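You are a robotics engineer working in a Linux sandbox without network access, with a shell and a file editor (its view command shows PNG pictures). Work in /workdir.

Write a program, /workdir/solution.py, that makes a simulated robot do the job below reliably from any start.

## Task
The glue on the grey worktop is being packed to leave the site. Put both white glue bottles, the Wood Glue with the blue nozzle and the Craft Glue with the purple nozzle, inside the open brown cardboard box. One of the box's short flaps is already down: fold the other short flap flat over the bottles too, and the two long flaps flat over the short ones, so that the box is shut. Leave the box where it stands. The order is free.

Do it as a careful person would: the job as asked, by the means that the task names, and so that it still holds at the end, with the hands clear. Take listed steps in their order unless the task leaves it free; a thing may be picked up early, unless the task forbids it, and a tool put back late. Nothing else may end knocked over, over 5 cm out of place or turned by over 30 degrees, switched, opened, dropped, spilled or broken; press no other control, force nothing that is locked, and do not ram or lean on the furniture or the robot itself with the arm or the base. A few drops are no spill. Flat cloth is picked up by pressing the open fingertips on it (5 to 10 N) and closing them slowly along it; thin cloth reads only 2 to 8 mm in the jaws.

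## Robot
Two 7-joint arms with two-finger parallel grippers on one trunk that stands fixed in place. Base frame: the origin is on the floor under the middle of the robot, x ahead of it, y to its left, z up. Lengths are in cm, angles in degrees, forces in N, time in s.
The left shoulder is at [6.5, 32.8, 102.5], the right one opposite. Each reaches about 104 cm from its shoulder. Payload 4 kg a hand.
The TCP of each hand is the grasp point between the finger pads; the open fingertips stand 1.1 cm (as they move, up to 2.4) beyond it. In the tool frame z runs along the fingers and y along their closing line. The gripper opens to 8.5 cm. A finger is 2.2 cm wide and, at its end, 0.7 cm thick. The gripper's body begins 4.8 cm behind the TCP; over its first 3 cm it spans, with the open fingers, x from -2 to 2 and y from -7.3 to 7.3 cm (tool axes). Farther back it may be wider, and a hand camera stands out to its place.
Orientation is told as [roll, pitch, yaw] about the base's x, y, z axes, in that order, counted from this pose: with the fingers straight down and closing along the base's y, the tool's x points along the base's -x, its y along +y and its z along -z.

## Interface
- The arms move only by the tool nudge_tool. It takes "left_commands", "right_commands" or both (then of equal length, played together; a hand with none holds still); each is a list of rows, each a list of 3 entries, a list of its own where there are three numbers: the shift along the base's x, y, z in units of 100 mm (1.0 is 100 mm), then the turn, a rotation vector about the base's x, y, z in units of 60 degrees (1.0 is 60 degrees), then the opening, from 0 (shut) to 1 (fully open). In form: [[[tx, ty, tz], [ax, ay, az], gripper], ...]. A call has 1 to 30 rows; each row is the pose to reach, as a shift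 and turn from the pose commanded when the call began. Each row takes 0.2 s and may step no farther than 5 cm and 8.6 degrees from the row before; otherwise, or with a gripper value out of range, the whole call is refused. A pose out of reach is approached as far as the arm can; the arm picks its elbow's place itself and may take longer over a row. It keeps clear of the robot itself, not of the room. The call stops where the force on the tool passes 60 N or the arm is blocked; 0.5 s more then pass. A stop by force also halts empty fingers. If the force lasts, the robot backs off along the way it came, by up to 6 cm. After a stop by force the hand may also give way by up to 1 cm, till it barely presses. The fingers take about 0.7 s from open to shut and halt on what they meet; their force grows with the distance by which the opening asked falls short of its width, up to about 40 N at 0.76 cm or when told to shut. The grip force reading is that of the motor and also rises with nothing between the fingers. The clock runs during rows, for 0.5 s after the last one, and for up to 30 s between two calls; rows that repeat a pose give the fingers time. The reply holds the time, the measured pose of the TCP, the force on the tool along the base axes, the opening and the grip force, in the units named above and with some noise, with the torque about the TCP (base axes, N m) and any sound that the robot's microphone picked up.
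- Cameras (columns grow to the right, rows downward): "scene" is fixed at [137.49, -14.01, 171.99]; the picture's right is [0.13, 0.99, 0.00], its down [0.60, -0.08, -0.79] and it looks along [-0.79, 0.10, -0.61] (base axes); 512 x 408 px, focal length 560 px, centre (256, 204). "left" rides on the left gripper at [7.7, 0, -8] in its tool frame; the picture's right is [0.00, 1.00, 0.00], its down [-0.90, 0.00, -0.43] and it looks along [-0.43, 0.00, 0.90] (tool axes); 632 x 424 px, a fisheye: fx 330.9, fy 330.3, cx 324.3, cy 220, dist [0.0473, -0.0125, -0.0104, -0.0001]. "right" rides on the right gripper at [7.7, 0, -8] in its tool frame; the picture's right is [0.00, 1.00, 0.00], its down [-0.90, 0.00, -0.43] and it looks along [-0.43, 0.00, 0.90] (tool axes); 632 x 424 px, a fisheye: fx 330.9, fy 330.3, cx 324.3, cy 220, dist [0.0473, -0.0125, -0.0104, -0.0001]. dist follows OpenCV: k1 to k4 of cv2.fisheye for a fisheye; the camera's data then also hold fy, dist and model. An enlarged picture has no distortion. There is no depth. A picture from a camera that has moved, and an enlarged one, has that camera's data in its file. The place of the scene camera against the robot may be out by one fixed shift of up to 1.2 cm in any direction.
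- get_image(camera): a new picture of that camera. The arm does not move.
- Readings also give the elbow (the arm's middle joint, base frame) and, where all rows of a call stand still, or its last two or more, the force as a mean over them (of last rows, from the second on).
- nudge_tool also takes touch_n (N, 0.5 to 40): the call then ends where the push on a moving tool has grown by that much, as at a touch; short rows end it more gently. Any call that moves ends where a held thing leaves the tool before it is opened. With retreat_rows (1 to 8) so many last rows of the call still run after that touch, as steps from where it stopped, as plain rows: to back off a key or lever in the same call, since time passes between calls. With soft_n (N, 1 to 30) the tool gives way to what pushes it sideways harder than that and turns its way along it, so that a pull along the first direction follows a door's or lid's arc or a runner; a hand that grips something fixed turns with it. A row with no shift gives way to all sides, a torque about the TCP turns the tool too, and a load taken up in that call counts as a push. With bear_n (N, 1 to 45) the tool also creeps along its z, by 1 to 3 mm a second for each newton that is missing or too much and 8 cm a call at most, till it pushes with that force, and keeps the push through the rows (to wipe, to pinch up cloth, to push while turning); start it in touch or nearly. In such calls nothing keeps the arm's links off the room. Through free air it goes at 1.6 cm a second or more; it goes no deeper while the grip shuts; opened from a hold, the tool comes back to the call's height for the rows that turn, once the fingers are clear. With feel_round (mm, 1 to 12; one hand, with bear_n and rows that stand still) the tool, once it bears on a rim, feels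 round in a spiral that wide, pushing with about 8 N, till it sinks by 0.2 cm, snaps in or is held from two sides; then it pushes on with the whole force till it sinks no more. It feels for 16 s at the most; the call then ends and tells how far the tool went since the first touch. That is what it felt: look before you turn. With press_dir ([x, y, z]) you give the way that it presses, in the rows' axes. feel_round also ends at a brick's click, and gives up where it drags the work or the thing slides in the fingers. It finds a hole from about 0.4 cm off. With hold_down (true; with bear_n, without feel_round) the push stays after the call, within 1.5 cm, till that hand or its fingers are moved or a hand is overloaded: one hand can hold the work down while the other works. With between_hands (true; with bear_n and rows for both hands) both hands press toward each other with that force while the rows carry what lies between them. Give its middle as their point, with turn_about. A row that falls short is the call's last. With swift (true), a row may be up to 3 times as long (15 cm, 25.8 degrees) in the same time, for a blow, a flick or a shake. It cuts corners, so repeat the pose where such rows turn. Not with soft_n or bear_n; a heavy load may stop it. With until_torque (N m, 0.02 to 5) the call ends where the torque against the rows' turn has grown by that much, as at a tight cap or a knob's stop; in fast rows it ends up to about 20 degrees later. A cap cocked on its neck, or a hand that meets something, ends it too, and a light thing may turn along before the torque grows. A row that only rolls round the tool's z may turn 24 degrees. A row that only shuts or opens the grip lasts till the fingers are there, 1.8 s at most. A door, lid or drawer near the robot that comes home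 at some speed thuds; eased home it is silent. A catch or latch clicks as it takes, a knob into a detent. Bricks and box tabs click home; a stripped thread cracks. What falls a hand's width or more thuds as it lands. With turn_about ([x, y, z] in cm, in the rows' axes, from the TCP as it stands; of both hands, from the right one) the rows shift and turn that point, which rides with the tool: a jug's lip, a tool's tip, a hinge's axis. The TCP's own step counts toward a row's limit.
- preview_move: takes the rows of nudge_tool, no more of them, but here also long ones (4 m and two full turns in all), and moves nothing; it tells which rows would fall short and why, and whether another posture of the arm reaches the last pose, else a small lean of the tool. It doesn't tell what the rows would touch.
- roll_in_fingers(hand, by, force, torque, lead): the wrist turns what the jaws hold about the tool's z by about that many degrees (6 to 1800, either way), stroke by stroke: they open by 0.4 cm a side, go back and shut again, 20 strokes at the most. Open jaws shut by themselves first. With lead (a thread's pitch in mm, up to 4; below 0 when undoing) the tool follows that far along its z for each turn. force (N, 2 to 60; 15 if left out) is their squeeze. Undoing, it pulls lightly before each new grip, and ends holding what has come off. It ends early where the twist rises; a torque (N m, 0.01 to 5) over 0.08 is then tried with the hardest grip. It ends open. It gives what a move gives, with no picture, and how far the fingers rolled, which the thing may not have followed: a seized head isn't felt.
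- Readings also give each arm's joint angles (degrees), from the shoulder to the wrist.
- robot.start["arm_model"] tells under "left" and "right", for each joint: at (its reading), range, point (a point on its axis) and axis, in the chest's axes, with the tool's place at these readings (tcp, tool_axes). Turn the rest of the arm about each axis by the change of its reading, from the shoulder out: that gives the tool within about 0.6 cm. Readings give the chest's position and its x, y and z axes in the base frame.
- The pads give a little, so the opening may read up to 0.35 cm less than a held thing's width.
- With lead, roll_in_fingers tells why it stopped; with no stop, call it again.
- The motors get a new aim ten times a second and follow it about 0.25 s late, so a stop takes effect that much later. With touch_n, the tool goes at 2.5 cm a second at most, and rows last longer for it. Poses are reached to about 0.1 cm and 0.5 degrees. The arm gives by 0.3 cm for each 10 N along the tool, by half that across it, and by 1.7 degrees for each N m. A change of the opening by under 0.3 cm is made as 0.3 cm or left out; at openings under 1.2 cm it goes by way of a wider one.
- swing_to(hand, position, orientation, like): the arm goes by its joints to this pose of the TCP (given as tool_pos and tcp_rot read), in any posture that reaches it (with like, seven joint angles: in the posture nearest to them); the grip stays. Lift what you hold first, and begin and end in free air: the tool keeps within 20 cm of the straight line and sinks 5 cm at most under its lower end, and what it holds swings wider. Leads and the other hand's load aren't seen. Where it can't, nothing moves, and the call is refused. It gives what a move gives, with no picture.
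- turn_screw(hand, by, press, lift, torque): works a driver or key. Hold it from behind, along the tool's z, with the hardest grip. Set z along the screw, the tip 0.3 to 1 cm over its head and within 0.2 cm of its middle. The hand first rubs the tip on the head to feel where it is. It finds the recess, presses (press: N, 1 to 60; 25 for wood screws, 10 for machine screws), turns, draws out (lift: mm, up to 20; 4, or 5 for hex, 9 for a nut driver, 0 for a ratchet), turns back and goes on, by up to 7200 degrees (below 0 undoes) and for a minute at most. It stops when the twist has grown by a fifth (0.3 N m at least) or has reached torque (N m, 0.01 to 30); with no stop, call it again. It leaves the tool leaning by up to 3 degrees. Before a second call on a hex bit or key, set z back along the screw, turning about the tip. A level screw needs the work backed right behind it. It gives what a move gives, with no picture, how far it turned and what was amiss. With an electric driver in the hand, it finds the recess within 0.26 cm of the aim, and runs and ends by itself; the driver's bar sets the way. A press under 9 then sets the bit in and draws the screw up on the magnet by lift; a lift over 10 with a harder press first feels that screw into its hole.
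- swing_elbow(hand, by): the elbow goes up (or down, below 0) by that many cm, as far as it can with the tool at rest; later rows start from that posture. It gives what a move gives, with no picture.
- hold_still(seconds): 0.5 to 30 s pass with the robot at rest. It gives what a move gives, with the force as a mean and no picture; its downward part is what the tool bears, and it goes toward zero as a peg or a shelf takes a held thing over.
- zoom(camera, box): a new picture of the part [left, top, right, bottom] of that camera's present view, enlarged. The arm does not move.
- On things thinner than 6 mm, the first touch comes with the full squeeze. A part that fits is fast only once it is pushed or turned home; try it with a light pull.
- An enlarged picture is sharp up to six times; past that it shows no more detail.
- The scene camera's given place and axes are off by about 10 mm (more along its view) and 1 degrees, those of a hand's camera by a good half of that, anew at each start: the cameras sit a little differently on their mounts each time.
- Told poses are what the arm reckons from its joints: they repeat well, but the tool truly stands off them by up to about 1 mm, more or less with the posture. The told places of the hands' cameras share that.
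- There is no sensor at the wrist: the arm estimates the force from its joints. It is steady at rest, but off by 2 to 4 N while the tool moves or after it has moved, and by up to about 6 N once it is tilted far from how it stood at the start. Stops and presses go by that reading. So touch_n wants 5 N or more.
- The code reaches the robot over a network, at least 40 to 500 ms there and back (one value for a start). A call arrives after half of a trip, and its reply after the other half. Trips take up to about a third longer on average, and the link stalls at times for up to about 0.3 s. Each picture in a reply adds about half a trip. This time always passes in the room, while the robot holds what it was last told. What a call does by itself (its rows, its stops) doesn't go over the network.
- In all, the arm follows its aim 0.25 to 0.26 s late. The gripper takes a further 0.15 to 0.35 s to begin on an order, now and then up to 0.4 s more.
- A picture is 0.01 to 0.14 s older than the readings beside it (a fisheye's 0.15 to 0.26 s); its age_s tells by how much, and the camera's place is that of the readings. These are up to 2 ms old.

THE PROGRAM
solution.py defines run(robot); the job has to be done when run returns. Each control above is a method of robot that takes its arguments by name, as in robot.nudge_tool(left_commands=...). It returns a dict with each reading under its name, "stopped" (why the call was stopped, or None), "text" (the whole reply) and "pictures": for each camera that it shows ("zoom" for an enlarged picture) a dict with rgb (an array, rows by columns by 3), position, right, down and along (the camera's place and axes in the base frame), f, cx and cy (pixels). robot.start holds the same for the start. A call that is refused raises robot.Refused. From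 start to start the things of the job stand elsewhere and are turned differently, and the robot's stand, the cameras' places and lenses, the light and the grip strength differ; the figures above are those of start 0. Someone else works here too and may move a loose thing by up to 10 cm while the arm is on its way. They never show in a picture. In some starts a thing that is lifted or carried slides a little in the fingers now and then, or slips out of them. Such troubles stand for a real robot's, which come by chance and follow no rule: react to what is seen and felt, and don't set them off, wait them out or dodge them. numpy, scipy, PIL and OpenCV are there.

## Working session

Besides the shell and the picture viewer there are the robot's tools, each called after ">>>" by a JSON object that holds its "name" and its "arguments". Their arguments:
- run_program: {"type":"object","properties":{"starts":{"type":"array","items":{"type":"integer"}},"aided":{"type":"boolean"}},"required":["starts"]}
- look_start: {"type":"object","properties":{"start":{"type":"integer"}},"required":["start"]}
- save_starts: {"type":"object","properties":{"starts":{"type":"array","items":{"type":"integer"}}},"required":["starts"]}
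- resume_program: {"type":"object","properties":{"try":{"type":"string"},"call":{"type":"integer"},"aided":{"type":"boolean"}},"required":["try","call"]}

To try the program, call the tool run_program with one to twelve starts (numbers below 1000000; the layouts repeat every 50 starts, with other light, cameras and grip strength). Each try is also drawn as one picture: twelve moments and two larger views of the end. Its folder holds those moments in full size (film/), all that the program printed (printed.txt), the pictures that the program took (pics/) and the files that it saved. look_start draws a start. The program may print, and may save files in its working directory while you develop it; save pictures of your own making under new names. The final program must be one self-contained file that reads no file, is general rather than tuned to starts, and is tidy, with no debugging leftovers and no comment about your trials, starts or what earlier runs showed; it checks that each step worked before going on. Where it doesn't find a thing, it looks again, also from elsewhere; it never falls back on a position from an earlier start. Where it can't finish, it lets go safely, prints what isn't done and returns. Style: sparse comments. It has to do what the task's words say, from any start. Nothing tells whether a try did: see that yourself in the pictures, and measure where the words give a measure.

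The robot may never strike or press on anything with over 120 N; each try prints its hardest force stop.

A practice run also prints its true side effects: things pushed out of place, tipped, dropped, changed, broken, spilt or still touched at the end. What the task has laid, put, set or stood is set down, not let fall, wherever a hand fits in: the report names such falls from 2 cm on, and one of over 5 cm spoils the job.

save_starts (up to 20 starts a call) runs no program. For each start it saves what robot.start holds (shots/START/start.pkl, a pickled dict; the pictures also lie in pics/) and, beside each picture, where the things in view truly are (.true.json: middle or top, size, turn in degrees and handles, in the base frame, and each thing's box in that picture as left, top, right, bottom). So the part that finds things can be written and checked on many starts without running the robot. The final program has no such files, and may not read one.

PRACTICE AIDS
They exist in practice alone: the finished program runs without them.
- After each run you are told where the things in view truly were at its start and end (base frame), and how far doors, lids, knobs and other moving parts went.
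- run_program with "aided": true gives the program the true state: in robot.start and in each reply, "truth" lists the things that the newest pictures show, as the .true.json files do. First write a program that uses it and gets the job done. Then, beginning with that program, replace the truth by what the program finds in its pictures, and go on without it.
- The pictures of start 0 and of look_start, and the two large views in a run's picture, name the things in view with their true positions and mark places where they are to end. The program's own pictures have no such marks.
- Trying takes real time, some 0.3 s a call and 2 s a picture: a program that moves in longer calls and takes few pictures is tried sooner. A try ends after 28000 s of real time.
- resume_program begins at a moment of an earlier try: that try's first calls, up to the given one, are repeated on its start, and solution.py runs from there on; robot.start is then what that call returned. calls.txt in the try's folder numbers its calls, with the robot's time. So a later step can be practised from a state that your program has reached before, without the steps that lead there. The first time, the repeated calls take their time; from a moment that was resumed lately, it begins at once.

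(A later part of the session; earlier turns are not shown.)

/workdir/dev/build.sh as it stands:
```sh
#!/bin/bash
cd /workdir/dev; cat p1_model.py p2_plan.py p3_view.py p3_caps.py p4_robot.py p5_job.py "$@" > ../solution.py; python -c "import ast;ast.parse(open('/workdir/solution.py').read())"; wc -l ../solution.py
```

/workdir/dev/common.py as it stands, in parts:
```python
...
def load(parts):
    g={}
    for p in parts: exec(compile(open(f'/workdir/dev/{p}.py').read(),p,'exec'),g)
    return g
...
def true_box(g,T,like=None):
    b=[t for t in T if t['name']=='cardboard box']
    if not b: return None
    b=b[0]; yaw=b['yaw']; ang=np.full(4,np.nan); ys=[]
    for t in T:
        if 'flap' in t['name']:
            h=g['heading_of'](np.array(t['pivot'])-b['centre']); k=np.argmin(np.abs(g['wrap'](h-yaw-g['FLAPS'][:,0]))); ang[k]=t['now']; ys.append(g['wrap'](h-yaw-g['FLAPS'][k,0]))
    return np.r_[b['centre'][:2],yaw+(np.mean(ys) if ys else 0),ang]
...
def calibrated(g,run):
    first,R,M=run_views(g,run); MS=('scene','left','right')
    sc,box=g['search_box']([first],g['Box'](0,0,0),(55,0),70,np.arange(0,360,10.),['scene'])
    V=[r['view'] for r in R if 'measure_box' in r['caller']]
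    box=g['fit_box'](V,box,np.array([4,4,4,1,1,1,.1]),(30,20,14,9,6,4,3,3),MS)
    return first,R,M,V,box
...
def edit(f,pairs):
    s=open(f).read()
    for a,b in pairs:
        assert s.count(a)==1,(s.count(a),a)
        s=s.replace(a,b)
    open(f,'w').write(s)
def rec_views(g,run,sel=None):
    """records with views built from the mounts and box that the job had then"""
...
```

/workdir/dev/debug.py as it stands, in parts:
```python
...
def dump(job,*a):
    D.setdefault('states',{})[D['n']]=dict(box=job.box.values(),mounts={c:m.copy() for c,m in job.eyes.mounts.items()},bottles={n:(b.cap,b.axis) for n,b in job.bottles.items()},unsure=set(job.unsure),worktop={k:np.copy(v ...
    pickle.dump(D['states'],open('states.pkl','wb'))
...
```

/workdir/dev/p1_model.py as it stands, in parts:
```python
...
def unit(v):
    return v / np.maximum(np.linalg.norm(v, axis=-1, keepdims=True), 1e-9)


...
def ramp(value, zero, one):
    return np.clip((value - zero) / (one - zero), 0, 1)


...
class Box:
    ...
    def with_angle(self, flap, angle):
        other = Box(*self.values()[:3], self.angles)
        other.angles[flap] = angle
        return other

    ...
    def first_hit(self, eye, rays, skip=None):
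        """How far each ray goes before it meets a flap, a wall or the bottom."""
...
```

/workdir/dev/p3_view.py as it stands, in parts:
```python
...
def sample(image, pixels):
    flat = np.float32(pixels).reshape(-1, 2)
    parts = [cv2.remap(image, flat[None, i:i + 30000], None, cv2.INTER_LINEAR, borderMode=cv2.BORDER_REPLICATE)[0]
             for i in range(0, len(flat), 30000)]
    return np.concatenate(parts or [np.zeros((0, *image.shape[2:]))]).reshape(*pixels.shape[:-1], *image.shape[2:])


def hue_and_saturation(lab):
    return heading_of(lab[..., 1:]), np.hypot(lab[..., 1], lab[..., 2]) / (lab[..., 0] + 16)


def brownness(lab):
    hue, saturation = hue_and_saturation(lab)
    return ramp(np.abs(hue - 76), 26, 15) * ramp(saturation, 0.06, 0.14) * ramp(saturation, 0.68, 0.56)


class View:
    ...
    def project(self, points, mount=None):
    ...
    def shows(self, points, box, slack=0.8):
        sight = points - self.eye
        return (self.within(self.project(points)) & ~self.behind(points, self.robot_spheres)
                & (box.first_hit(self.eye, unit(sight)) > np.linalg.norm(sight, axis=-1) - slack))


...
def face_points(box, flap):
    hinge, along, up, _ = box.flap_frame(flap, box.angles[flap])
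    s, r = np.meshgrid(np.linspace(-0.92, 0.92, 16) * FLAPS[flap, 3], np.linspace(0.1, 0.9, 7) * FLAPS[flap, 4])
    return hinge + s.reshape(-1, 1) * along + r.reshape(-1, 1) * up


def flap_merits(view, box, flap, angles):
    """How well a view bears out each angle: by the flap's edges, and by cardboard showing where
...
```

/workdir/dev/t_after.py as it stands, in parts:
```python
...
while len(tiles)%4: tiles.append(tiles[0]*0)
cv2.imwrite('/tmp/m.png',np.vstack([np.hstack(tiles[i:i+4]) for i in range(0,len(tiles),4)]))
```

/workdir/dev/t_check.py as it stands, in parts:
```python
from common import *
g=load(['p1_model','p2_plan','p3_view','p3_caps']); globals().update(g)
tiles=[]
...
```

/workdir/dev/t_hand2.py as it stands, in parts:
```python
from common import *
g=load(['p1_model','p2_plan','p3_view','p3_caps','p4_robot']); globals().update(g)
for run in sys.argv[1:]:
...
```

```bash
cd /workdir/dev; cat > t_colour.py <<'EOF'
from common import *
g=load(['p1_model','p2_plan','p3_view','p3_caps','p4_robot']); globals().update(g)
runs=[p.split('/')[3] for p in sorted(glob.glob('/workdir/runs/*/rec.pkl')) if p.split('/')[3]>='016']
F,B=[],[]
for n,run in enumerate(runs):
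    try: R=rec_views(g,run,lambda k,r:'measure_box' in r['caller'] and k<=9)
    except Exception as e: print(run,'skip',repr(e)[:50]); continue
    for k,r in R.items():
        v,box=r['view'],r['Box']
        if k<3: continue
        for f in range(4):
            P=face_points(box,f); P=P[v.shows(P,box)]
            if len(P)>15:
                lab=sample(v.lab,v.project(P)); h,s=hue_and_saturation(lab); F.append([n,k,f,*np.median([lab[:,0],s,h],1),brownness(lab).mean()])
            if f<3:
                for a in (-20,0,20):
                    t=box.with_angle(f,a); P=face_points(t,f); P=P[v.shows(P,t)]
                    if not len(P): continue
                    P=P[box.first_hit(v.eye,unit(P-v.eye))>1e3]
                    if len(P): lab=sample(v.lab,v.project(P)); h,s=hue_and_saturation(lab); B.append(np.c_[lab[:,0],s,h])
F=np.array(F); B=np.vstack(B); pickle.dump((runs,F,B),open('/tmp/colour.pkl','wb'))
import matplotlib; matplotlib.use('Agg'); import matplotlib.pyplot as plt
fig,ax=plt.subplots(1,2,figsize=(13,6)); Bh=B[np.abs(B[:,2]-76)<22]
ax[0].plot(Bh[:,0],Bh[:,1],'k.',ms=1,alpha=.2); ax[0].scatter(F[:,3],F[:,4],c=np.where(F[:,0]==len(runs)-1,'r','g'),s=6); ax[0].set_ylim(0,.45); ax[0].grid()
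ax[1].scatter(F[:,5],F[:,4],c=np.where(F[:,0]==len(runs)-1,'r','g'),s=6); ax[1].grid(); ax[1].set_xlim(40,110)
plt.savefig('/tmp/m.png',dpi=80); print(len(B),len(Bh))
for i in np.argsort(F[:,6])[:25]: print(runs[int(F[i,0])],F[i,1:3],'%.0f %.3f %.0f %.2f'%tuple(F[i,3:]))
EOF
python t_colour.py
```

```text
Traceback (most recent call last):
  File "/workdir/dev/t_colour.py", line 22, in <module>
    import matplotlib; matplotlib.use('Agg'); import matplotlib.pyplot as plt
    ^^^^^^^^^^^^^^^^^
ModuleNotFoundError: No module named 'matplotlib'
```

View /tmp/m.png

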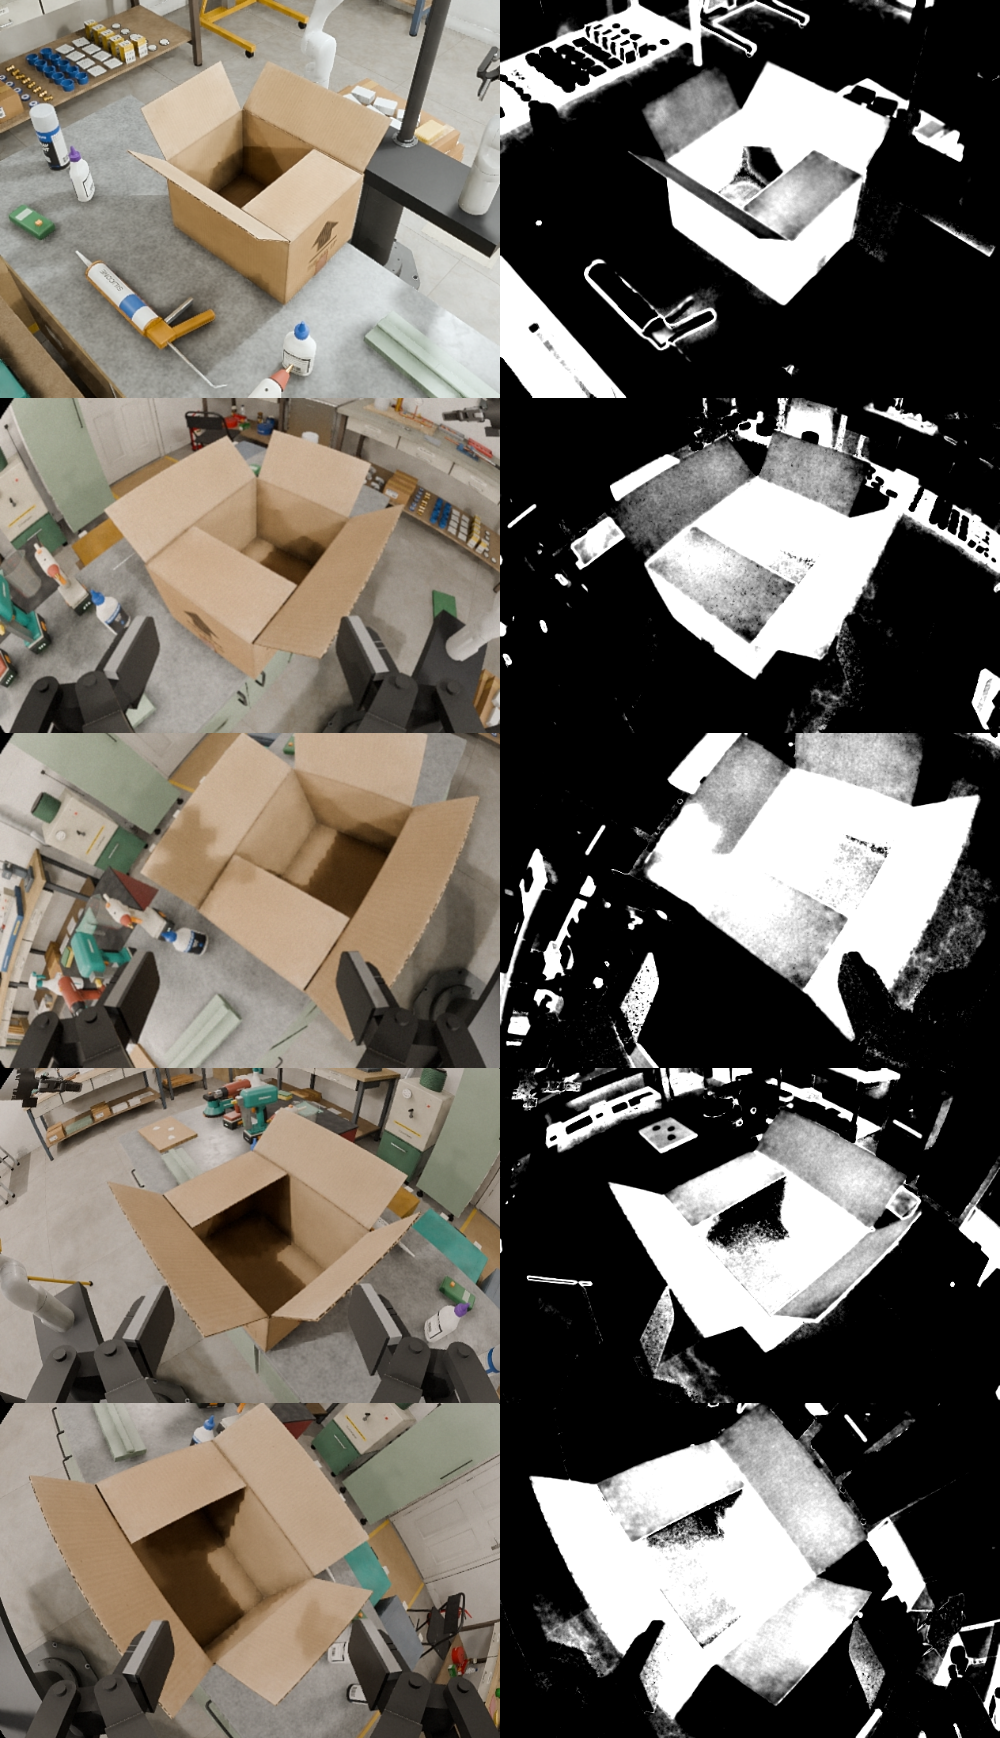

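```bash
cd /workdir/dev; cat > t_colour2.py <<'EOF'
from common import *
runs,F,B=pickle.load(open('/tmp/colour.pkl','rb')); Bh=B[np.abs(B[:,2]-76)<22]
im=np.full((600,1100,3),255,np.uint8)
X=lambda L:int(40+(L-10)*7.2); Y=lambda s:int(580-s*1300)
H=np.histogram2d(Bh[:,0],Bh[:,1],[np.arange(10,101,1),np.arange(0,.44,.005)])[0]
for i in range(H.shape[0]):
    for j in range(H.shape[1]):
        c=int(255-min(255,45*np.log1p(H[i,j]))); cv2.rectangle(im,(X(10+i),Y(j*.005)),(X(11+i),Y(j*.005+.005)),(c,c,c),-1)
for s in np.arange(0,.44,.05): cv2.line(im,(40,Y(s)),(1100,Y(s)),(255,200,200)); cv2.putText(im,'%.2f'%s,(0,Y(s)),0,.4,0)
for L in range(10,101,10): cv2.putText(im,str(L),(X(L),595),0,.4,0)
for h in range(50,101,10): cv2.putText(im,str(h),(int(720+(h-50)*7),595),0,.4,0)
for f in F:
    c=(0,0,255) if f[0]==len(runs)-1 else (0,160,0); cv2.circle(im,(X(f[3]),Y(f[4])),2,c,-1); cv2.circle(im,(int(720+(f[5]-50)*7),Y(f[4])),2,c,-1)
cv2.imwrite('/tmp/m.png',im); print(len(B),len(Bh))
for i in np.argsort(F[:,6])[:25]: print(runs[int(F[i,0])],F[i,1:3],'%.0f %.3f %.0f %.2f'%tuple(F[i,3:]))
EOF
python t_colour2.py
```

```text
12241 4811
028_start1003 [6. 0.] 71 0.096 66 0.42
017_start135 [5. 2.] 77 0.095 75 0.42
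028_start1003 [6. 1.] 71 0.094 68 0.44
028_start1003 [9. 0.] 82 0.103 69 0.51
028_start1003 [3. 1.] 80 0.103 66 0.52
017_start122 [5. 1.] 73 0.105 73 0.53
018_start108 [5. 0.] 77 0.111 70 0.60
028_start1003 [5. 1.] 77 0.111 68 0.62
028_start1003 [3. 0.] 78 0.115 65 0.65
016_start105 [8. 1.] 77 0.115 72 0.66
028_start1003 [9. 3.] 82 0.114 68 0.68
028_start1003 [4. 0.] 75 0.118 65 0.69
016_start113 [5. 1.] 85 0.117 72 0.70
016_start116 [5. 2.] 73 0.118 77 0.71
017_start181 [5. 1.] 72 0.119 73 0.71
028_start1003 [6. 3.] 71 0.116 66 0.71
028_start1003 [8. 1.] 69 0.117 69 0.71
017_start122 [3. 1.] 77 0.120 70 0.72
028_start1003 [5. 0.] 76 0.120 67 0.72
018_start108 [5. 1.] 75 0.119 72 0.73
016_start105 [5. 1.] 79 0.122 70 0.74
017_start135 [5. 0.] 73 0.122 77 0.74
018_start104 [5. 0.] 74 0.123 73 0.74
028_start1003 [7. 1.] 72 0.122 69 0.76
028_start1003 [4. 1.] 76 0.119 69 0.78
```

View /tmp/m.png

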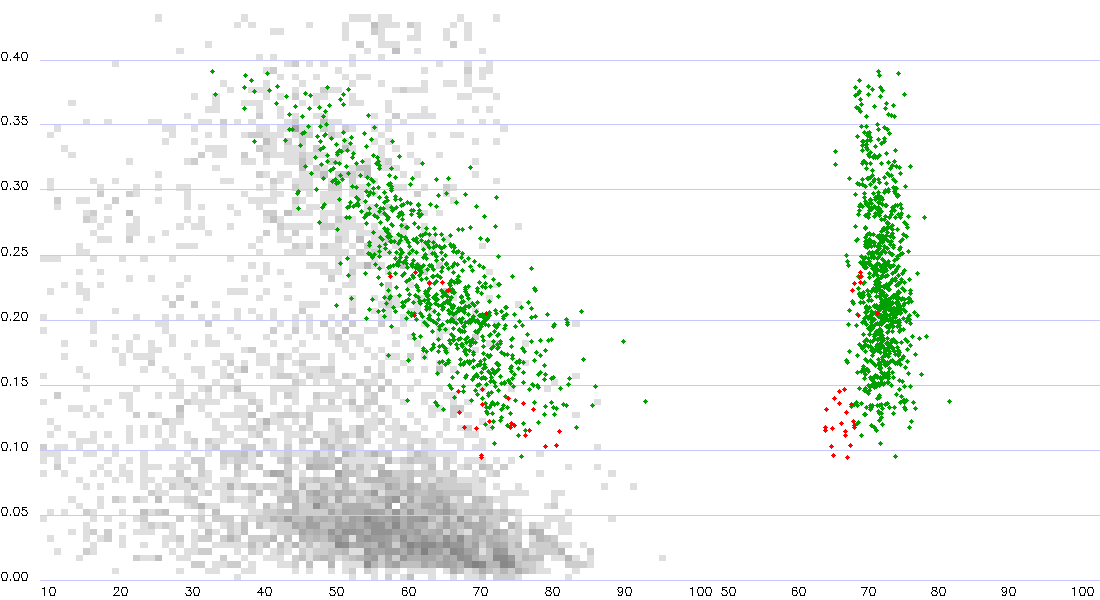

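```bash
cd /workdir/dev; rm -rf ../dev_bak4; cp -r ../dev ../dev_bak4; cat > t_margin.py <<'EOF'
from common import *
g=load(['p1_model','p2_plan','p3_view','p3_caps','p4_robot']); globals().update(g)
def old(lab):
    hue, saturation = hue_and_saturation(lab)
    return ramp(np.abs(hue - 76), 26, 15) * ramp(saturation, 0.06, 0.14) * ramp(saturation, 0.68, 0.56)
def new(lab):
    hue, saturation = hue_and_saturation(lab)
    least = np.interp(lab[..., 0], [58, 72, 90], [0.14, 0.09, 0.06])
    return ramp(np.abs(hue - 73), 26, 15) * ramp(saturation / least, 0.5, 1.0) * ramp(saturation, 0.68, 0.56)
runs=[p.split('/')[3] for p in sorted(glob.glob('/workdir/runs/*/rec.pkl')) if p.split('/')[3]>='016' and p.split('/')[3][:3]!='024']
runs=runs[int(sys.argv[1])::2]
A=np.arange(-90,61,5.); out=[]
for run in runs:
    R=rec_views(g,run,lambda k,r:('measure_box' in r['caller'] and 3<=k<=9) or (k>9 and 'push' in r['caller']))
    last=np.array([30,45,45,-90.]); sets=[]
    cal=[r for k,r in R.items() if k<=9]; box=cal[-1]['Box']
    sets+=[('seven',box,[r['view'] for r in cal]),('scene',box,[cal[-1]['view']])]
    for k,r in R.items():
        tb=true_box(g,r['truth'])
        if tb is not None: last=np.where(np.isnan(tb[3:]),last,tb[3:])
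        if k>9 and r['cam']=='scene' and k-1 in R and 'look' in R[k-1]['caller']: sets.append(('after',Box(*r['box'][:3],last),[r['view'],R[k-1]['view']]))
    for nm,T,V in sets:
        for f in range(3):
            if f==0 and T.angles[1:3].min()<-45: continue
            row=[]
            for fn in (old,new):
                g['brownness']=fn
                m=sum(flap_merits(v,T,f,np.r_[T.angles[f],A]) for v in V); far=np.abs(A-T.angles[f])>20
                row+=[m[0]-m[1:][far].max(),A[far][np.argmax(m[1:][far])]]
            out.append((run,nm,f,T.angles[:3].round(),*row))
pickle.dump(out,open('/tmp/margin%s.pkl'%sys.argv[1],'wb'))
EOF
cat > t_margin2.py <<'EOF'
from common import *
out=sum((pickle.load(open('/tmp/margin%d.pkl'%i,'rb')) for i in (0,1)),[])
for nm in ('seven','scene','after'):
    o=[x for x in out if x[1]==nm]; M=np.array([x[4:] for x in o])
    print(nm,len(o),'old',np.percentile(M[:,0],[0,1,5,25,50]),'new',np.percentile(M[:,2],[0,1,5,25,50]))
    for i in np.argsort(np.minimum(M[:,0],M[:,2]))[:7]: print('    ',*o[i][:4],M[i])
EOF
time (python t_margin.py 0 & python t_margin.py 1; wait); python t_margin2.py
```

```text
Traceback (most recent call last):
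  File "/workdir/dev/t_margin.py", line 16, in <module>
    cal=[r for k,r in R.items() if k<=9]; box=cal[-1]['Box']
                                              ~~~^^^^
IndexError: list index out of range
Traceback (most recent call last):
  File "/workdir/dev/t_margin.py", line 16, in <module>
    cal=[r for k,r in R.items() if k<=9]; box=cal[-1]['Box']
                                              ~~~^^^^
IndexError: list index out of range

real	1m29.002s
user	2m54.221s
sys	0m0.687s
Traceback (most recent call last):
  File "/workdir/dev/t_margin2.py", line 2, in <module>
    out=sum((pickle.load(open('/tmp/margin%d.pkl'%i,'rb')) for i in (0,1)),[])
  File "/workdir/dev/t_margin2.py", line 2, in <genexpr>
    out=sum((pickle.load(open('/tmp/margin%d.pkl'%i,'rb')) for i in (0,1)),[])
                         ~~~~^^^^^^^^^^^^^^^^^^^^^^^^^^^^
FileNotFoundError: [Errno 2] No such file or directory: '/tmp/margin0.pkl'
```

>>> {"name": "save_starts", "arguments": {"starts": [1500,1501,1502,1503,1504,1505,1506,1507,1508,1509,1510,1511,1512,1513,1514,1515,1516,1517,1518,1519]}}

```text
shots/1500: start.pkl, pics/000_scene.true.json, pics/000_right.true.json, pics/000_left.true.json
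shots/1501: start.pkl, pics/000_scene.true.json, pics/000_right.true.json, pics/000_left.true.json
shots/1502: start.pkl, pics/000_scene.true.json, pics/000_right.true.json, pics/000_left.true.json
shots/1503: start.pkl, pics/000_scene.true.json, pics/000_right.true.json, pics/000_left.true.json
shots/1504: start.pkl, pics/000_scene.true.json, pics/000_right.true.json, pics/000_left.true.json
shots/1505: start.pkl, pics/000_scene.true.json, pics/000_right.true.json, pics/000_left.true.json
shots/1506: start.pkl, pics/000_scene.true.json, pics/000_right.true.json, pics/000_left.true.json
shots/1507: start.pkl, pics/000_scene.true.json, pics/000_right.true.json, pics/000_left.true.json
shots/1508: start.pkl, pics/000_scene.true.json, pics/000_right.true.json, pics/000_left.true.json
shots/1509: start.pkl, pics/000_scene.true.json, pics/000_right.true.json, pics/000_left.true.json
shots/1510: start.pkl, pics/000_scene.true.json, pics/000_right.true.json, pics/000_left.true.json
shots/1511: start.pkl, pics/000_scene.true.json, pics/000_right.true.json, pics/000_left.true.json
shots/1512: start.pkl, pics/000_scene.true.json, pics/000_right.true.json, pics/000_left.true.json
shots/1513: start.pkl, pics/000_scene.true.json, pics/000_right.true.json, pics/000_left.true.json
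shots/1514: start.pkl, pics/000_scene.true.json, pics/000_right.true.json, pics/000_left.true.json
shots/1515: start.pkl, pics/000_scene.true.json, pics/000_right.true.json, pics/000_left.true.json
shots/1516: start.pkl, pics/000_scene.true.json, pics/000_right.true.json, pics/000_left.true.json
shots/1517: start.pkl, pics/000_scene.true.json, pics/000_right.true.json, pics/000_left.true.json
shots/1518: start.pkl, pics/000_scene.true.json, pics/000_right.true.json, pics/000_left.true.json
shots/1519: start.pkl, pics/000_scene.true.json, pics/000_right.true.json, pics/000_left.true.json
```

```bash
cd /workdir/dev; python - <<'EOF'
from common import *
edit('t_margin.py',[("; box=cal[-1]['Box']\n","\n    if not cal: continue\n    box=cal[-1]['Box']\n")])
EOF
time (python t_margin.py 0 & python t_margin.py 1; wait); python t_margin2.py
```

```text
seven 117 old [-102.3   -4.8  151.1  198.2  231.9] new [126.5 143.  158.5 206.9 236.3]
     028_start1003 seven 1 [30. 45. 45.] [-102.3  -90.   211.2   20. ]
     028_start1003 seven 0 [30. 45. 45.] [-27.5 -85.  250.5  50. ]
     017_start135 seven 0 [30. 45. 45.] [114.4  50.  142.7  50. ]
     016_start101 seven 0 [30. 45. 46.] [126.5  50.  126.5  50. ]
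     019_start119 seven 2 [30. 45. 45.] [144.8  25.  144.8  25. ]
     018_start108 seven 1 [30. 45. 45.] [150.2  25.  157.5  25. ]
     019_start124 seven 1 [30. 45. 45.] [151.3  25.  150.2  25. ]
scene 117 old [-37.1 -16.9   9.6  20.9  29.9] new [-20.4   6.2  11.3  21.9  30.2]
     028_start1003 scene 0 [30. 45. 45.] [-37.1 -70.   23.3  50. ]
     016_start101 scene 0 [30. 45. 46.] [-20.4  50.  -20.4  50. ]
     016_start105 scene 1 [30. 46. 46.] [  1.3 -40.   42.7  25. ]
     017_start135 scene 0 [30. 45. 45.] [ 6.1 55.   6.1 55. ]
     017_start137 scene 0 [30. 45. 45.] [7.8 5.  7.  5. ]
     016_start103 scene 2 [30. 44. 45.] [ 8.3 25.   8.4 25. ]
     016_start120 scene 2 [30. 45. 45.] [10. 25. 10. 25.]
after 293 old [ 9.7 16.5 21.  30.4 45.3] new [ 8.9 16.5 20.8 30.1 47. ]
     017_start145 after 1 [-90. -90. -90.] [  9.7 -65.    8.9 -65. ]
     017_start132 after 1 [-90. -90. -90.] [ 14.8 -55.   13.9 -55. ]
     017_start143 after 2 [-90. -90. -90.] [ 15.4 -65.   15.4 -65. ]
     017_start181 after 1 [-90. -90.  46.] [ 16.6 -65.   16.6 -65. ]
     018_start108 after 2 [-90.  46. -90.] [ 17.8 -60.   17.1 -60. ]
     016_start113 after 1 [-90. -90.  52.] [ 18.6 -65.   17.6 -65. ]
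     018_start112 after 0 [-90.  45.  45.] [ 19.1 -65.   18.6 -65. ]
real	1m43.715s
user	3m19.622s
sys	0m0.936s
```

```bash
cd /workdir/dev; python - <<'EOF'
from common import *
edit('p3_view.py',[("""    return ramp(np.abs(hue - 76), 26, 15) * ramp(saturation, 0.06, 0.14) * ramp(saturation, 0.68, 0.56)
""","""    least = np.interp(lab[..., 0], [58, 72, 90], [0.14, 0.09, 0.06])  # brightly lit cardboard pales
    return ramp(np.abs(hue - 73), 26, 15) * ramp(saturation / least, 0.5, 1.0) * ramp(saturation, 0.68, 0.56)
""")])
EOF
cat p3_caps.py; cat t_check.py t_after.py
```

```text
# ---------------------------------------------------------------- finding the bottles

BOTTLES = {"Wood Glue": -82.0, "Craft Glue": -52.0}  # hue of the cap
# the rims that outline cap and nozzle: height, radius, and how far back the neck lets them show
CAP_RIMS = np.array([[13.3, CAP_RADIUS, 0.2], [14.75, CAP_RADIUS, -1], [17.5, 0.3, -1]])
COMPASS = level(np.arange(0, 360, 20.0))[:, :2]


class Blob:
    """A patch of a cap's colour, by how far it reaches in each direction of the compass."""

    def __init__(self, view, pixels, box):
        self.view, self.pixel = view, pixels.mean(0)
        self.ray = view.rays(self.pixel)
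        pixel_angle = np.sqrt(np.linalg.norm(np.cross(*(view.rays(self.pixel + np.eye(2)) - self.ray))))
        self.distance = np.sqrt(7.5 / len(pixels)) / pixel_angle
        self.guess = view.eye + self.distance * self.ray
        self.tolerance = 0.45 + 0.045 / (self.distance * pixel_angle)
        farthest = pixels[np.argmax(pixels @ COMPASS.T, 0)]
        self.extent = dot(farthest, COMPASS) + 0.5
        # the cap may go on where it fades into shadow or passes behind something
        beyond = farthest + 3 * COMPASS
        light = view.lab[..., 0]
        fading = sample(light, beyond) < min(0.6 * np.median(sample(light, pixels)), 16)
        hidden = box.first_hit(view.eye, view.rays(beyond)) < 0.85 * self.distance - 2
        self.sure = view.within(beyond) & ~fading & ~hidden

    def misses(self, caps, axes):
        beside = unit(np.cross(axes, self.ray))[:, None]
        facing = np.cross(axes[:, None], beside)
        rims = [(caps + (height - CAP_HEIGHT) * axes)[:, None]
                + radius * (COMPASS[:, :1] * beside + np.maximum(COMPASS[:, 1:], hidden) * facing)
                for height, radius, hidden in CAP_RIMS]
        rims[2] -= np.clip(0.01 * self.distance - 0.15, 0, 0.5) * axes[:, None]  # blur eats the thin tip
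        miss = (self.view.project(np.concatenate(rims, 1)) @ COMPASS.T).max(1) - self.extent
        return np.where(self.sure | (miss < 0), miss, 0.4 * np.log1p(np.abs(miss) / self.tolerance) * self.tolerance)


def cap_blobs(view, name, box):
    hue, saturation = hue_and_saturation(view.lab)
    chroma = view.lab[..., 1:] @ level(BOTTLES[name])[:2]
    mask = np.uint8((np.abs(hue - BOTTLES[name]) < 14) & (saturation > 0.33) & (chroma > 6))
    labels, _ = ndimage.label(cv2.morphologyEx(mask, cv2.MORPH_CLOSE, np.ones((3, 3))))
    blobs = []
    for k, window in enumerate(ndimage.find_objects(labels), 1):
        window = tuple(slice(max(s.start - 3, 0), s.stop + 3) for s in window)
        core, strength = labels[window] == k, chroma[window]
        if core.sum() >= 15:
            least = np.maximum(0.45 * ndimage.maximum_filter(strength, 5), 0.25 * np.median(strength[core]))
            patch = ndimage.binary_dilation(core, iterations=2) & (strength > least)
            patch = ndimage.binary_opening(patch, np.ones((2, 2)))
            if patch.sum() >= 15:
                blobs.append(Blob(view, np.argwhere(patch)[:, ::-1] + [window[1].start, window[0].start], box))
    return sorted(blobs, key=lambda blob: blob.distance)


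def soften(residual, width):
    return residual / (1 + (residual / width) ** 2) ** 0.3


def unrest(box, caps, axes):
    """How far bottles are from standing or lying on what is under them."""
    above = caps[:, 2] - box.support(caps - 7 * axes)
    standing = np.c_[(above - CAP_HEIGHT) / 0.2, (axes - UP) / 0.02]
    lying = np.c_[(above - 2.5) / 0.6, axes * [0, 0, 25]]
    off = np.where((dot(standing, standing) < 20 * dot(lying, lying))[:, None], standing, lying)
    return off / np.sqrt(1 + dot(off, off) / 12)[:, None]


def fit_cap(blobs, seeds, box):
    """The bottle whose cap best explains the blobs, and the misfit in each view."""
    def judge(v):
        score, axes = Score(len(v)), unit(v[:, 3:])
        score.cost(10 * (np.linalg.norm(v[:, 3:], axis=1) - 1))
        score.cost(unrest(box, v[:, :3], axes) * np.sqrt(len(blobs)))
        for blob in blobs:
            score.cost(0.6 * soften(blob.misses(v[:, :3], axes) / blob.tolerance, 1.5))
        return score

    v = optimise(judge, seeds, np.array([0.6, 0.6, 0.6, 0.2, 0.2, 0.2]), min(5, len(seeds)), 16)[0]
    misses = [blob.misses(v[None, :3], unit(v[None, 3:])) / blob.tolerance for blob in blobs]
    misfits = [np.hypot(np.sqrt(np.mean(m ** 2)), 2 * (1 - blob.sure.mean())) for m, blob in zip(misses, blobs)]
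    return Bottle(v[:3], v[3:]), misfits


def crossing(a, b):
    """Where the sight lines to two blobs meet, if they can be of the same cap."""
    depths = np.linalg.lstsq(np.c_[a.ray, -b.ray], b.view.eye - a.view.eye, rcond=None)[0]
    if np.linalg.norm(b.view.eye - a.view.eye) < 0.06 * a.distance or abs(a.ray @ b.ray) > 0.999:
        depths = np.array([a.distance, (a.guess - b.view.eye) @ b.ray])
    ends = [blob.view.eye + depth * blob.ray for blob, depth in zip((a, b), depths)]
    sizes = depths / [a.distance, b.distance]
    meet = np.linalg.norm(ends[0] - ends[1]) < 1.5 and 0.55 < min(sizes) <= max(sizes) < 1.3
    return np.mean(ends, 0) if meet else None


def sightings(name, views, box):
    """The bottles that these views may show, as (score, bottle), the likeliest first."""
    def plausible(blob):
        nearer = blob.view.eye + 0.6 * blob.distance * blob.ray
        return np.linalg.norm(nearer[:2]) < 125 and WORKTOP - 3 < nearer[2] and blob.guess[2] < WORKTOP + 45

    blobs = [list(filter(plausible, cap_blobs(view, name, box)))[:6] for view in views]
    axes = np.vstack([UP, level(np.arange(0.0, 360, 30))])
    used, found = set(), []
    for blob in sorted((blob for some in blobs for blob in some), key=lambda blob: blob.distance)[:24]:
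        if blob in used:
            continue
        group, places = [blob], [blob.guess]
        for some in blobs:
            matches = [(other, crossing(blob, other)) for other in some if other.view is not blob.view]
            matches = [match for match in matches if match[1] is not None]
            if matches:
                other, place = min(matches, key=lambda match: np.linalg.norm(match[1] - blob.guess))
                group.append(other)
                places.append(place)
        middle = np.median(places[len(places) > 1:], axis=0)
        seeds = [np.c_[middle + back * blob.distance * blob.ray - 0.4 * axes, axes] for back in (0, -0.1, -0.2)]
        bottle, misfits = fit_cap(group, np.vstack(seeds), box)
        fitting = [(other, misfit) for other, misfit in zip(group, misfits) if misfit < 2.0]
        used.update(other for other, _ in fitting)
        points = np.array([bottle.cap, bottle.at(16.0)])
        wanting = [view for view in views if view.shows(points, box).all() and all(b.view is not view for b in group)]
        uneasy = np.linalg.norm(unrest(box, bottle.cap[None], bottle.axis[None])) > 2.5
        score = sum((1 - 0.3 * misfit) * np.clip(45 / other.distance, 0.4, 2.0) for other, misfit in fitting)
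        score -= 0.4 * len(wanting) + 0.5 * uneasy + 0.15 * (not bottle.standing())
        if score > 0 and WORKTOP < bottle.cap[2] < WORKTOP + 42 and np.linalg.norm(bottle.cap[:2]) < 130:
            if not uneasy:
                bottle.axis = UP if bottle.standing() else level(heading_of(bottle.axis))
            found.append((score, bottle))
    return sorted(found, key=lambda item: -item[0])


def missing(name, bottle, view, box):
    """Whether a view that should show this bottle's cap has nothing of its colour there."""
    points = np.array([bottle.cap, bottle.at(16.0)])
    if not view.shows(points, box).all() or view.behind(points, bottle.spheres()[:-1]).any():
        return False
    return all(np.linalg.norm(np.cross(blob.ray, bottle.cap - view.eye)) > 2.5 for blob in cap_blobs(view, name, box))


# ---------------------------------------------------------------- what else is on the worktop

def stereo_points(a, b, box, bottles):
    """Points on what two views from side by side both show, but for the box and the bottles."""
    right = unit(b.eye - a.eye)
    down = unit(np.cross(a.axes[:, 2], right))
    columns, rows = np.meshgrid(np.arange(-400.0, 330) / 260, np.arange(-200.0, 170) / 260)
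    rays = columns[..., None] * right + rows[..., None] * down + np.cross(right, down)
    pixels = [view.project(view.eye + rays) for view in (a, b)]
    images = [sample(cv2.GaussianBlur(view.rgb, (0, 0), 0.8), p) for view, p in zip((a, b), pixels)]
    matcher = cv2.StereoSGBM_create(0, 80, 7, 1200, 9000, 1, 31, 12, 250, 1, cv2.STEREO_SGBM_MODE_HH4)
    disparity = matcher.compute(*images) / 16
    rays, disparity, pixels = rays[::2], disparity[::2], pixels[0][::2]
    coarse = unit(rays[::2, ::4])
    spheres = np.vstack([a.robot_spheres] + [bottle.spheres() for bottle in bottles])
    known = (box.first_hit(a.eye, coarse) < 200) | a.behind(a.eye + 90 * coarse, spheres)
    known = ndimage.binary_dilation(known, iterations=2).repeat(2, 0).repeat(4, 1)[:rays.shape[0], :rays.shape[1]]
    valid = (disparity > 8) & a.within(pixels, 6) & ~known
    rays, disparity, span = rays[valid], disparity[valid], 260 * np.linalg.norm(b.eye - a.eye)
    # the worktop's known height takes out the small turn between the two views
    excess = disparity - span * rays[:, 2] / (WORKTOP - a.eye[2])
    level_with, offset = np.abs(excess) < 2.5, 0.0
    terms = np.c_[np.ones(len(rays)), rays @ right, rays @ down]
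    if level_with.sum() > 3000:
        offset = np.median(excess[level_with])
        for width in (1.0, 0.6, 0.4):
            level_with = np.abs(excess - offset) < width
            offset = terms @ np.linalg.lstsq(terms[level_with], excess[level_with], rcond=None)[0]
    points = a.eye + rays * (span / (disparity - offset))[:, None]
    points = points[(points[:, 2] > WORKTOP - 1.5) & (points[:, 2] < WORKTOP + 34)]
    return points[b.within(b.project(points), 6) & ~b.behind(points, b.robot_spheres)]


class Worktop:
    """A map of the bare worktop and of the other things on it."""
    CELL, CELLS, LAYERS = 2.0, 140, 24

    def __init__(self):
        self.heights = np.zeros((self.CELLS, self.CELLS))
        self.bare = np.zeros((self.CELLS, self.CELLS), bool)
        self.gaps = self.inland = None

    def cell(self, coordinate):
        return coordinate / self.CELL + self.CELLS / 2

    def add(self, points, world):
        """Takes in seen points, but for those on the things that the world already holds."""
        points = points[(np.linalg.norm(points[:, :2], axis=1) < 135) & (world.distance(points.T) > 2.2)]
        cells = tuple(np.rint(self.cell(points[:, :2])).astype(int).T)
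        counts = np.zeros((self.CELLS, self.CELLS, self.LAYERS))
        np.add.at(counts, cells + (np.rint(np.maximum(points[:, 2] - WORKTOP - 0.3, 0) / self.CELL).astype(int),), 1)
        solid = (counts >= 5) & (ndimage.uniform_filter(counts * (np.arange(self.LAYERS) > 0), 3) * 27 >= 30)
        groups, _ = ndimage.label(ndimage.binary_dilation(solid & (np.arange(self.LAYERS) > 0)), np.ones((3, 3, 3)))
        solid &= np.isin(groups, groups[..., :4]) | (np.bincount(groups.ravel()) > 90)[groups]
        heights = (solid * np.arange(self.LAYERS)).max(2) * self.CELL
        seen = (heights > 0) | (counts[..., 0] >= 4)
        self.heights[seen], self.bare[seen] = heights[seen], heights[seen] == 0
        taken = np.nonzero(self.heights)
        tops = np.vstack([(np.array(taken) - self.CELLS / 2) * self.CELL, WORKTOP + self.heights[taken]])
        self.heights[taken] *= world.distance(tops) > 1.5
        filled = (np.arange(self.LAYERS) * self.CELL <= self.heights[..., None]) & (self.heights[..., None] > 0)
        self.gaps = np.float32(ndimage.distance_transform_edt(~filled) - 0.3) * self.CELL if filled.any() else None
        top = np.argwhere(ndimage.binary_opening(self.bare, np.ones((2, 2))))
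        corners = self.cell(world.box.place(*(BOX_HALF * [[1, 1], [1, -1], [-1, 1], [-1, -1]]).T, 0.0)[:, :2])
        hull = cv2.convexHull(np.int32(np.vstack([top, corners]))[:, ::-1].copy())
        inside = cv2.fillConvexPoly(np.zeros(self.bare.shape, np.uint8), hull, 1)
        self.inland = self.CELL * (ndimage.distance_transform_edt(inside) - ndimage.distance_transform_edt(1 - inside))

    def distance(self, points):
        """From the other things, for points laid out as [..., xyz, n]."""
        x, y, z = (points[..., i, :] for i in range(3))
        gap, low = np.full(x.shape, 20, np.float32), z < WORKTOP + self.heights.max() + 9
        if self.gaps is not None:
            cells = [self.cell(x[low]), self.cell(y[low]), (z[low] - WORKTOP) / self.CELL]
            gap[low] = ndimage.map_coordinates(self.gaps, cells, order=1, mode="nearest")
        return gap

    def from_edge(self, points):
        cells = np.moveaxis(self.cell(points[..., :2]), -1, 0)
        return ndimage.map_coordinates(self.inland, cells, order=1, mode="nearest")

    def unseen(self, point):
        """Whether much of the worktop round this point has not been seen yet."""
        near = tuple(slice(int(c) - 4, int(c) + 5) for c in self.cell(point[:2]))
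        return np.mean(~self.bare[near] & (self.heights[near] == 0) & (self.inland[near] > 0)) > 0.25

    def free(self, points):
        """Whether a bottle could stand there."""
        roomy = ndimage.uniform_filter(np.float32(self.bare), 5)
        cells = self.cell(points[:, :2]).T
        return (ndimage.map_coordinates(roomy, cells, order=1) > 0.6) & (self.from_edge(points) > 7)
from common import *
g=load(['p1_model','p2_plan','p3_view','p3_caps']); globals().update(g)
tiles=[]
for d in sys.argv[1:]:
    n=int(d.split('start')[1]); b,_=truth(n%50); box=Box(*b); M={c:np.zeros(6) for c in CAMERAS}; best={}
    calls=[l.split() for l in open(d+'/calls.txt')]; holds=[(c[0],c[1]) for c in calls if c[-1]=='hold_still']
    for f in sorted(glob.glob(d+'/pics/*_left.json')+glob.glob(d+'/pics/*_right.json')):
        p=json.load(open(f)); L=box.local(np.array(p['position']))
        if not((np.abs(L[:2])<BOX_HALF+8).all() and L[2]<40): continue
        p['rgb']=cv2.imread(f[:-4]+'png')[:,:,::-1].copy(); v=View(p,'left',M,np.array([[0,0,0,1.]]))
        for name in BOTTLES:
            for sc,bt in sightings(name,[v],box)[:1]:
                if sc>.8 and box.holds(bt.cap) and bt.cap[2]<106 and sc>best.get(name,(0,))[0]: best[name]=(sc,bt,v,os.path.basename(f))
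    print(n,'holds',holds,[(k[0],box.local(x[1].cap).round(1).tolist(),'up' if x[1].standing() else 'lying',x[3][:3]) for k,x in best.items()])
    for name in BOTTLES:
        t=cv2.resize(best[name][2].rgb,(212,142),interpolation=cv2.INTER_AREA) if name in best else np.zeros((142,212,3),np.uint8)
        t=np.uint8(255*(t/255.)**.7); cv2.putText(t,str(n),(3,16),0,.55,(255,255,0),2); tiles.append(t)
while len(tiles)%6: tiles.append(tiles[0]*0)
cv2.imwrite('/tmp/m.png',np.vstack([np.hstack(tiles[i:i+6]) for i in range(0,len(tiles),6)])[:,:,::-1])
from common import *
tiles=[]
for d in sys.argv[1:]:
    calls=[l.split() for l in open(d+'/calls.txt')]; n=d.split('start')[1]
    files=[f for f in sorted(glob.glob(d+'/pics/*.png')) if not os.path.basename(f).startswith('000')]
    shots=[int(c[0]) for c in calls if c[-1]=='get_image']; assert len(shots)==len(files)
    for c in calls:
        if c[-1]!='hold_still': continue
        k=int(c[0]); print(n,k,' '.join(x[-1][:5]+'@'+x[1] for x in calls[k-4:k+8]))
        after=[(s,f) for s,f in zip(shots,files) if s>k]
        sc=[x for x in after if 'scene' in x[1]][0]; hs=[x for x in after if 'scene' not in x[1]][0]
        for s,f in (sc,hs):
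            t=cv2.resize(cv2.imread(f),(320,240),interpolation=cv2.INTER_AREA); cv2.putText(t,'%s hold %d pic %d'%(n,k,s),(3,16),0,.5,(0,255,255),2); tiles.append(t)
while len(tiles)%4: tiles.append(tiles[0]*0)
cv2.imwrite('/tmp/m.png',np.vstack([np.hstack(tiles[i:i+4]) for i in range(0,len(tiles),4)]))
```

>>> {"name": "save_starts", "arguments": {"starts": [1520,1521,1522,1523,1524,1525,1526,1527,1528,1529,1530,1531,1532,1533,1534,1535,1536,1537,1538,1539]}}

```text
shots/1520: start.pkl, pics/000_scene.true.json, pics/000_right.true.json, pics/000_left.true.json
shots/1521: start.pkl, pics/000_scene.true.json, pics/000_right.true.json, pics/000_left.true.json
shots/1522: start.pkl, pics/000_scene.true.json, pics/000_right.true.json, pics/000_left.true.json
shots/1523: start.pkl, pics/000_scene.true.json, pics/000_right.true.json, pics/000_left.true.json
shots/1524: start.pkl, pics/000_scene.true.json, pics/000_right.true.json, pics/000_left.true.json
shots/1525: start.pkl, pics/000_scene.true.json, pics/000_right.true.json, pics/000_left.true.json
shots/1526: start.pkl, pics/000_scene.true.json, pics/000_right.true.json, pics/000_left.true.json
shots/1527: start.pkl, pics/000_scene.true.json, pics/000_right.true.json, pics/000_left.true.json
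shots/1528: start.pkl, pics/000_scene.true.json, pics/000_right.true.json, pics/000_left.true.json
shots/1529: start.pkl, pics/000_scene.true.json, pics/000_right.true.json, pics/000_left.true.json
shots/1530: start.pkl, pics/000_scene.true.json, pics/000_right.true.json, pics/000_left.true.json
shots/1531: start.pkl, pics/000_scene.true.json, pics/000_right.true.json, pics/000_left.true.json
shots/1532: start.pkl, pics/000_scene.true.json, pics/000_right.true.json, pics/000_left.true.json
shots/1533: start.pkl, pics/000_scene.true.json, pics/000_right.true.json, pics/000_left.true.json
shots/1534: start.pkl, pics/000_scene.true.json, pics/000_right.true.json, pics/000_left.true.json
shots/1535: start.pkl, pics/000_scene.true.json, pics/000_right.true.json, pics/000_left.true.json
shots/1536: start.pkl, pics/000_scene.true.json, pics/000_right.true.json, pics/000_left.true.json
shots/1537: start.pkl, pics/000_scene.true.json, pics/000_right.true.json, pics/000_left.true.json
shots/1538: start.pkl, pics/000_scene.true.json, pics/000_right.true.json, pics/000_left.true.json
shots/1539: start.pkl, pics/000_scene.true.json, pics/000_right.true.json, pics/000_left.true.json
```

>>> {"name": "save_starts", "arguments": {"starts": [1540,1541,1542,1543,1544,1545,1546,1547,1548,1549,1550,1551,1552,1553,1554,1555,1556,1557,1558,1559]}}

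```text
shots/1540: start.pkl, pics/000_scene.true.json, pics/000_right.true.json, pics/000_left.true.json
shots/1541: start.pkl, pics/000_scene.true.json, pics/000_right.true.json, pics/000_left.true.json
shots/1542: start.pkl, pics/000_scene.true.json, pics/000_right.true.json, pics/000_left.true.json
shots/1543: start.pkl, pics/000_scene.true.json, pics/000_right.true.json, pics/000_left.true.json
shots/1544: start.pkl, pics/000_scene.true.json, pics/000_right.true.json, pics/000_left.true.json
shots/1545: start.pkl, pics/000_scene.true.json, pics/000_right.true.json, pics/000_left.true.json
shots/1546: start.pkl, pics/000_scene.true.json, pics/000_right.true.json, pics/000_left.true.json
shots/1547: start.pkl, pics/000_scene.true.json, pics/000_right.true.json, pics/000_left.true.json
shots/1548: start.pkl, pics/000_scene.true.json, pics/000_right.true.json, pics/000_left.true.json
shots/1549: start.pkl, pics/000_scene.true.json, pics/000_right.true.json, pics/000_left.true.json
shots/1550: start.pkl, pics/000_scene.true.json, pics/000_right.true.json, pics/000_left.true.json
shots/1551: start.pkl, pics/000_scene.true.json, pics/000_right.true.json, pics/000_left.true.json
shots/1552: start.pkl, pics/000_scene.true.json, pics/000_right.true.json, pics/000_left.true.json
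shots/1553: start.pkl, pics/000_scene.true.json, pics/000_right.true.json, pics/000_left.true.json
shots/1554: start.pkl, pics/000_scene.true.json, pics/000_right.true.json, pics/000_left.true.json
shots/1555: start.pkl, pics/000_scene.true.json, pics/000_right.true.json, pics/000_left.true.json
shots/1556: start.pkl, pics/000_scene.true.json, pics/000_right.true.json, pics/000_left.true.json
shots/1557: start.pkl, pics/000_scene.true.json, pics/000_right.true.json, pics/000_left.true.json
shots/1558: start.pkl, pics/000_scene.true.json, pics/000_right.true.json, pics/000_left.true.json
shots/1559: start.pkl, pics/000_scene.true.json, pics/000_right.true.json, pics/000_left.true.json
```

>>> {"name": "save_starts", "arguments": {"starts": [1560,1561,1562,1563,1564,1565,1566,1567,1568,1569,1570,1571,1572,1573,1574,1575,1576,1577,1578,1579]}}

```text
shots/1560: start.pkl, pics/000_scene.true.json, pics/000_right.true.json, pics/000_left.true.json
shots/1561: start.pkl, pics/000_scene.true.json, pics/000_right.true.json, pics/000_left.true.json
shots/1562: start.pkl, pics/000_scene.true.json, pics/000_right.true.json, pics/000_left.true.json
shots/1563: start.pkl, pics/000_scene.true.json, pics/000_right.true.json, pics/000_left.true.json
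shots/1564: start.pkl, pics/000_scene.true.json, pics/000_right.true.json, pics/000_left.true.json
shots/1565: start.pkl, pics/000_scene.true.json, pics/000_right.true.json, pics/000_left.true.json
shots/1566: start.pkl, pics/000_scene.true.json, pics/000_right.true.json, pics/000_left.true.json
shots/1567: start.pkl, pics/000_scene.true.json, pics/000_right.true.json, pics/000_left.true.json
shots/1568: start.pkl, pics/000_scene.true.json, pics/000_right.true.json, pics/000_left.true.json
shots/1569: start.pkl, pics/000_scene.true.json, pics/000_right.true.json, pics/000_left.true.json
shots/1570: start.pkl, pics/000_scene.true.json, pics/000_right.true.json, pics/000_left.true.json
shots/1571: start.pkl, pics/000_scene.true.json, pics/000_right.true.json, pics/000_left.true.json
shots/1572: start.pkl, pics/000_scene.true.json, pics/000_right.true.json, pics/000_left.true.json
shots/1573: start.pkl, pics/000_scene.true.json, pics/000_right.true.json, pics/000_left.true.json
shots/1574: start.pkl, pics/000_scene.true.json, pics/000_right.true.json, pics/000_left.true.json
shots/1575: start.pkl, pics/000_scene.true.json, pics/000_right.true.json, pics/000_left.true.json
shots/1576: start.pkl, pics/000_scene.true.json, pics/000_right.true.json, pics/000_left.true.json
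shots/1577: start.pkl, pics/000_scene.true.json, pics/000_right.true.json, pics/000_left.true.json
shots/1578: start.pkl, pics/000_scene.true.json, pics/000_right.true.json, pics/000_left.true.json
shots/1579: start.pkl, pics/000_scene.true.json, pics/000_right.true.json, pics/000_left.true.json
```

>>> {"name": "save_starts", "arguments": {"starts": [1580,1581,1582,1583,1584,1585,1586,1587,1588,1589,1590,1591,1592,1593,1594,1595,1596,1597,1598,1599]}}

```text
shots/1580: start.pkl, pics/000_scene.true.json, pics/000_right.true.json, pics/000_left.true.json
shots/1581: start.pkl, pics/000_scene.true.json, pics/000_right.true.json, pics/000_left.true.json
shots/1582: start.pkl, pics/000_scene.true.json, pics/000_right.true.json, pics/000_left.true.json
shots/1583: start.pkl, pics/000_scene.true.json, pics/000_right.true.json, pics/000_left.true.json
shots/1584: start.pkl, pics/000_scene.true.json, pics/000_right.true.json, pics/000_left.true.json
shots/1585: start.pkl, pics/000_scene.true.json, pics/000_right.true.json, pics/000_left.true.json
shots/1586: start.pkl, pics/000_scene.true.json, pics/000_right.true.json, pics/000_left.true.json
shots/1587: start.pkl, pics/000_scene.true.json, pics/000_right.true.json, pics/000_left.true.json
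shots/1588: start.pkl, pics/000_scene.true.json, pics/000_right.true.json, pics/000_left.true.json
shots/1589: start.pkl, pics/000_scene.true.json, pics/000_right.true.json, pics/000_left.true.json
shots/1590: start.pkl, pics/000_scene.true.json, pics/000_right.true.json, pics/000_left.true.json
shots/1591: start.pkl, pics/000_scene.true.json, pics/000_right.true.json, pics/000_left.true.json
shots/1592: start.pkl, pics/000_scene.true.json, pics/000_right.true.json, pics/000_left.true.json
shots/1593: start.pkl, pics/000_scene.true.json, pics/000_right.true.json, pics/000_left.true.json
shots/1594: start.pkl, pics/000_scene.true.json, pics/000_right.true.json, pics/000_left.true.json
shots/1595: start.pkl, pics/000_scene.true.json, pics/000_right.true.json, pics/000_left.true.json
shots/1596: start.pkl, pics/000_scene.true.json, pics/000_right.true.json, pics/000_left.true.json
shots/1597: start.pkl, pics/000_scene.true.json, pics/000_right.true.json, pics/000_left.true.json
shots/1598: start.pkl, pics/000_scene.true.json, pics/000_right.true.json, pics/000_left.true.json
shots/1599: start.pkl, pics/000_scene.true.json, pics/000_right.true.json, pics/000_left.true.json
```

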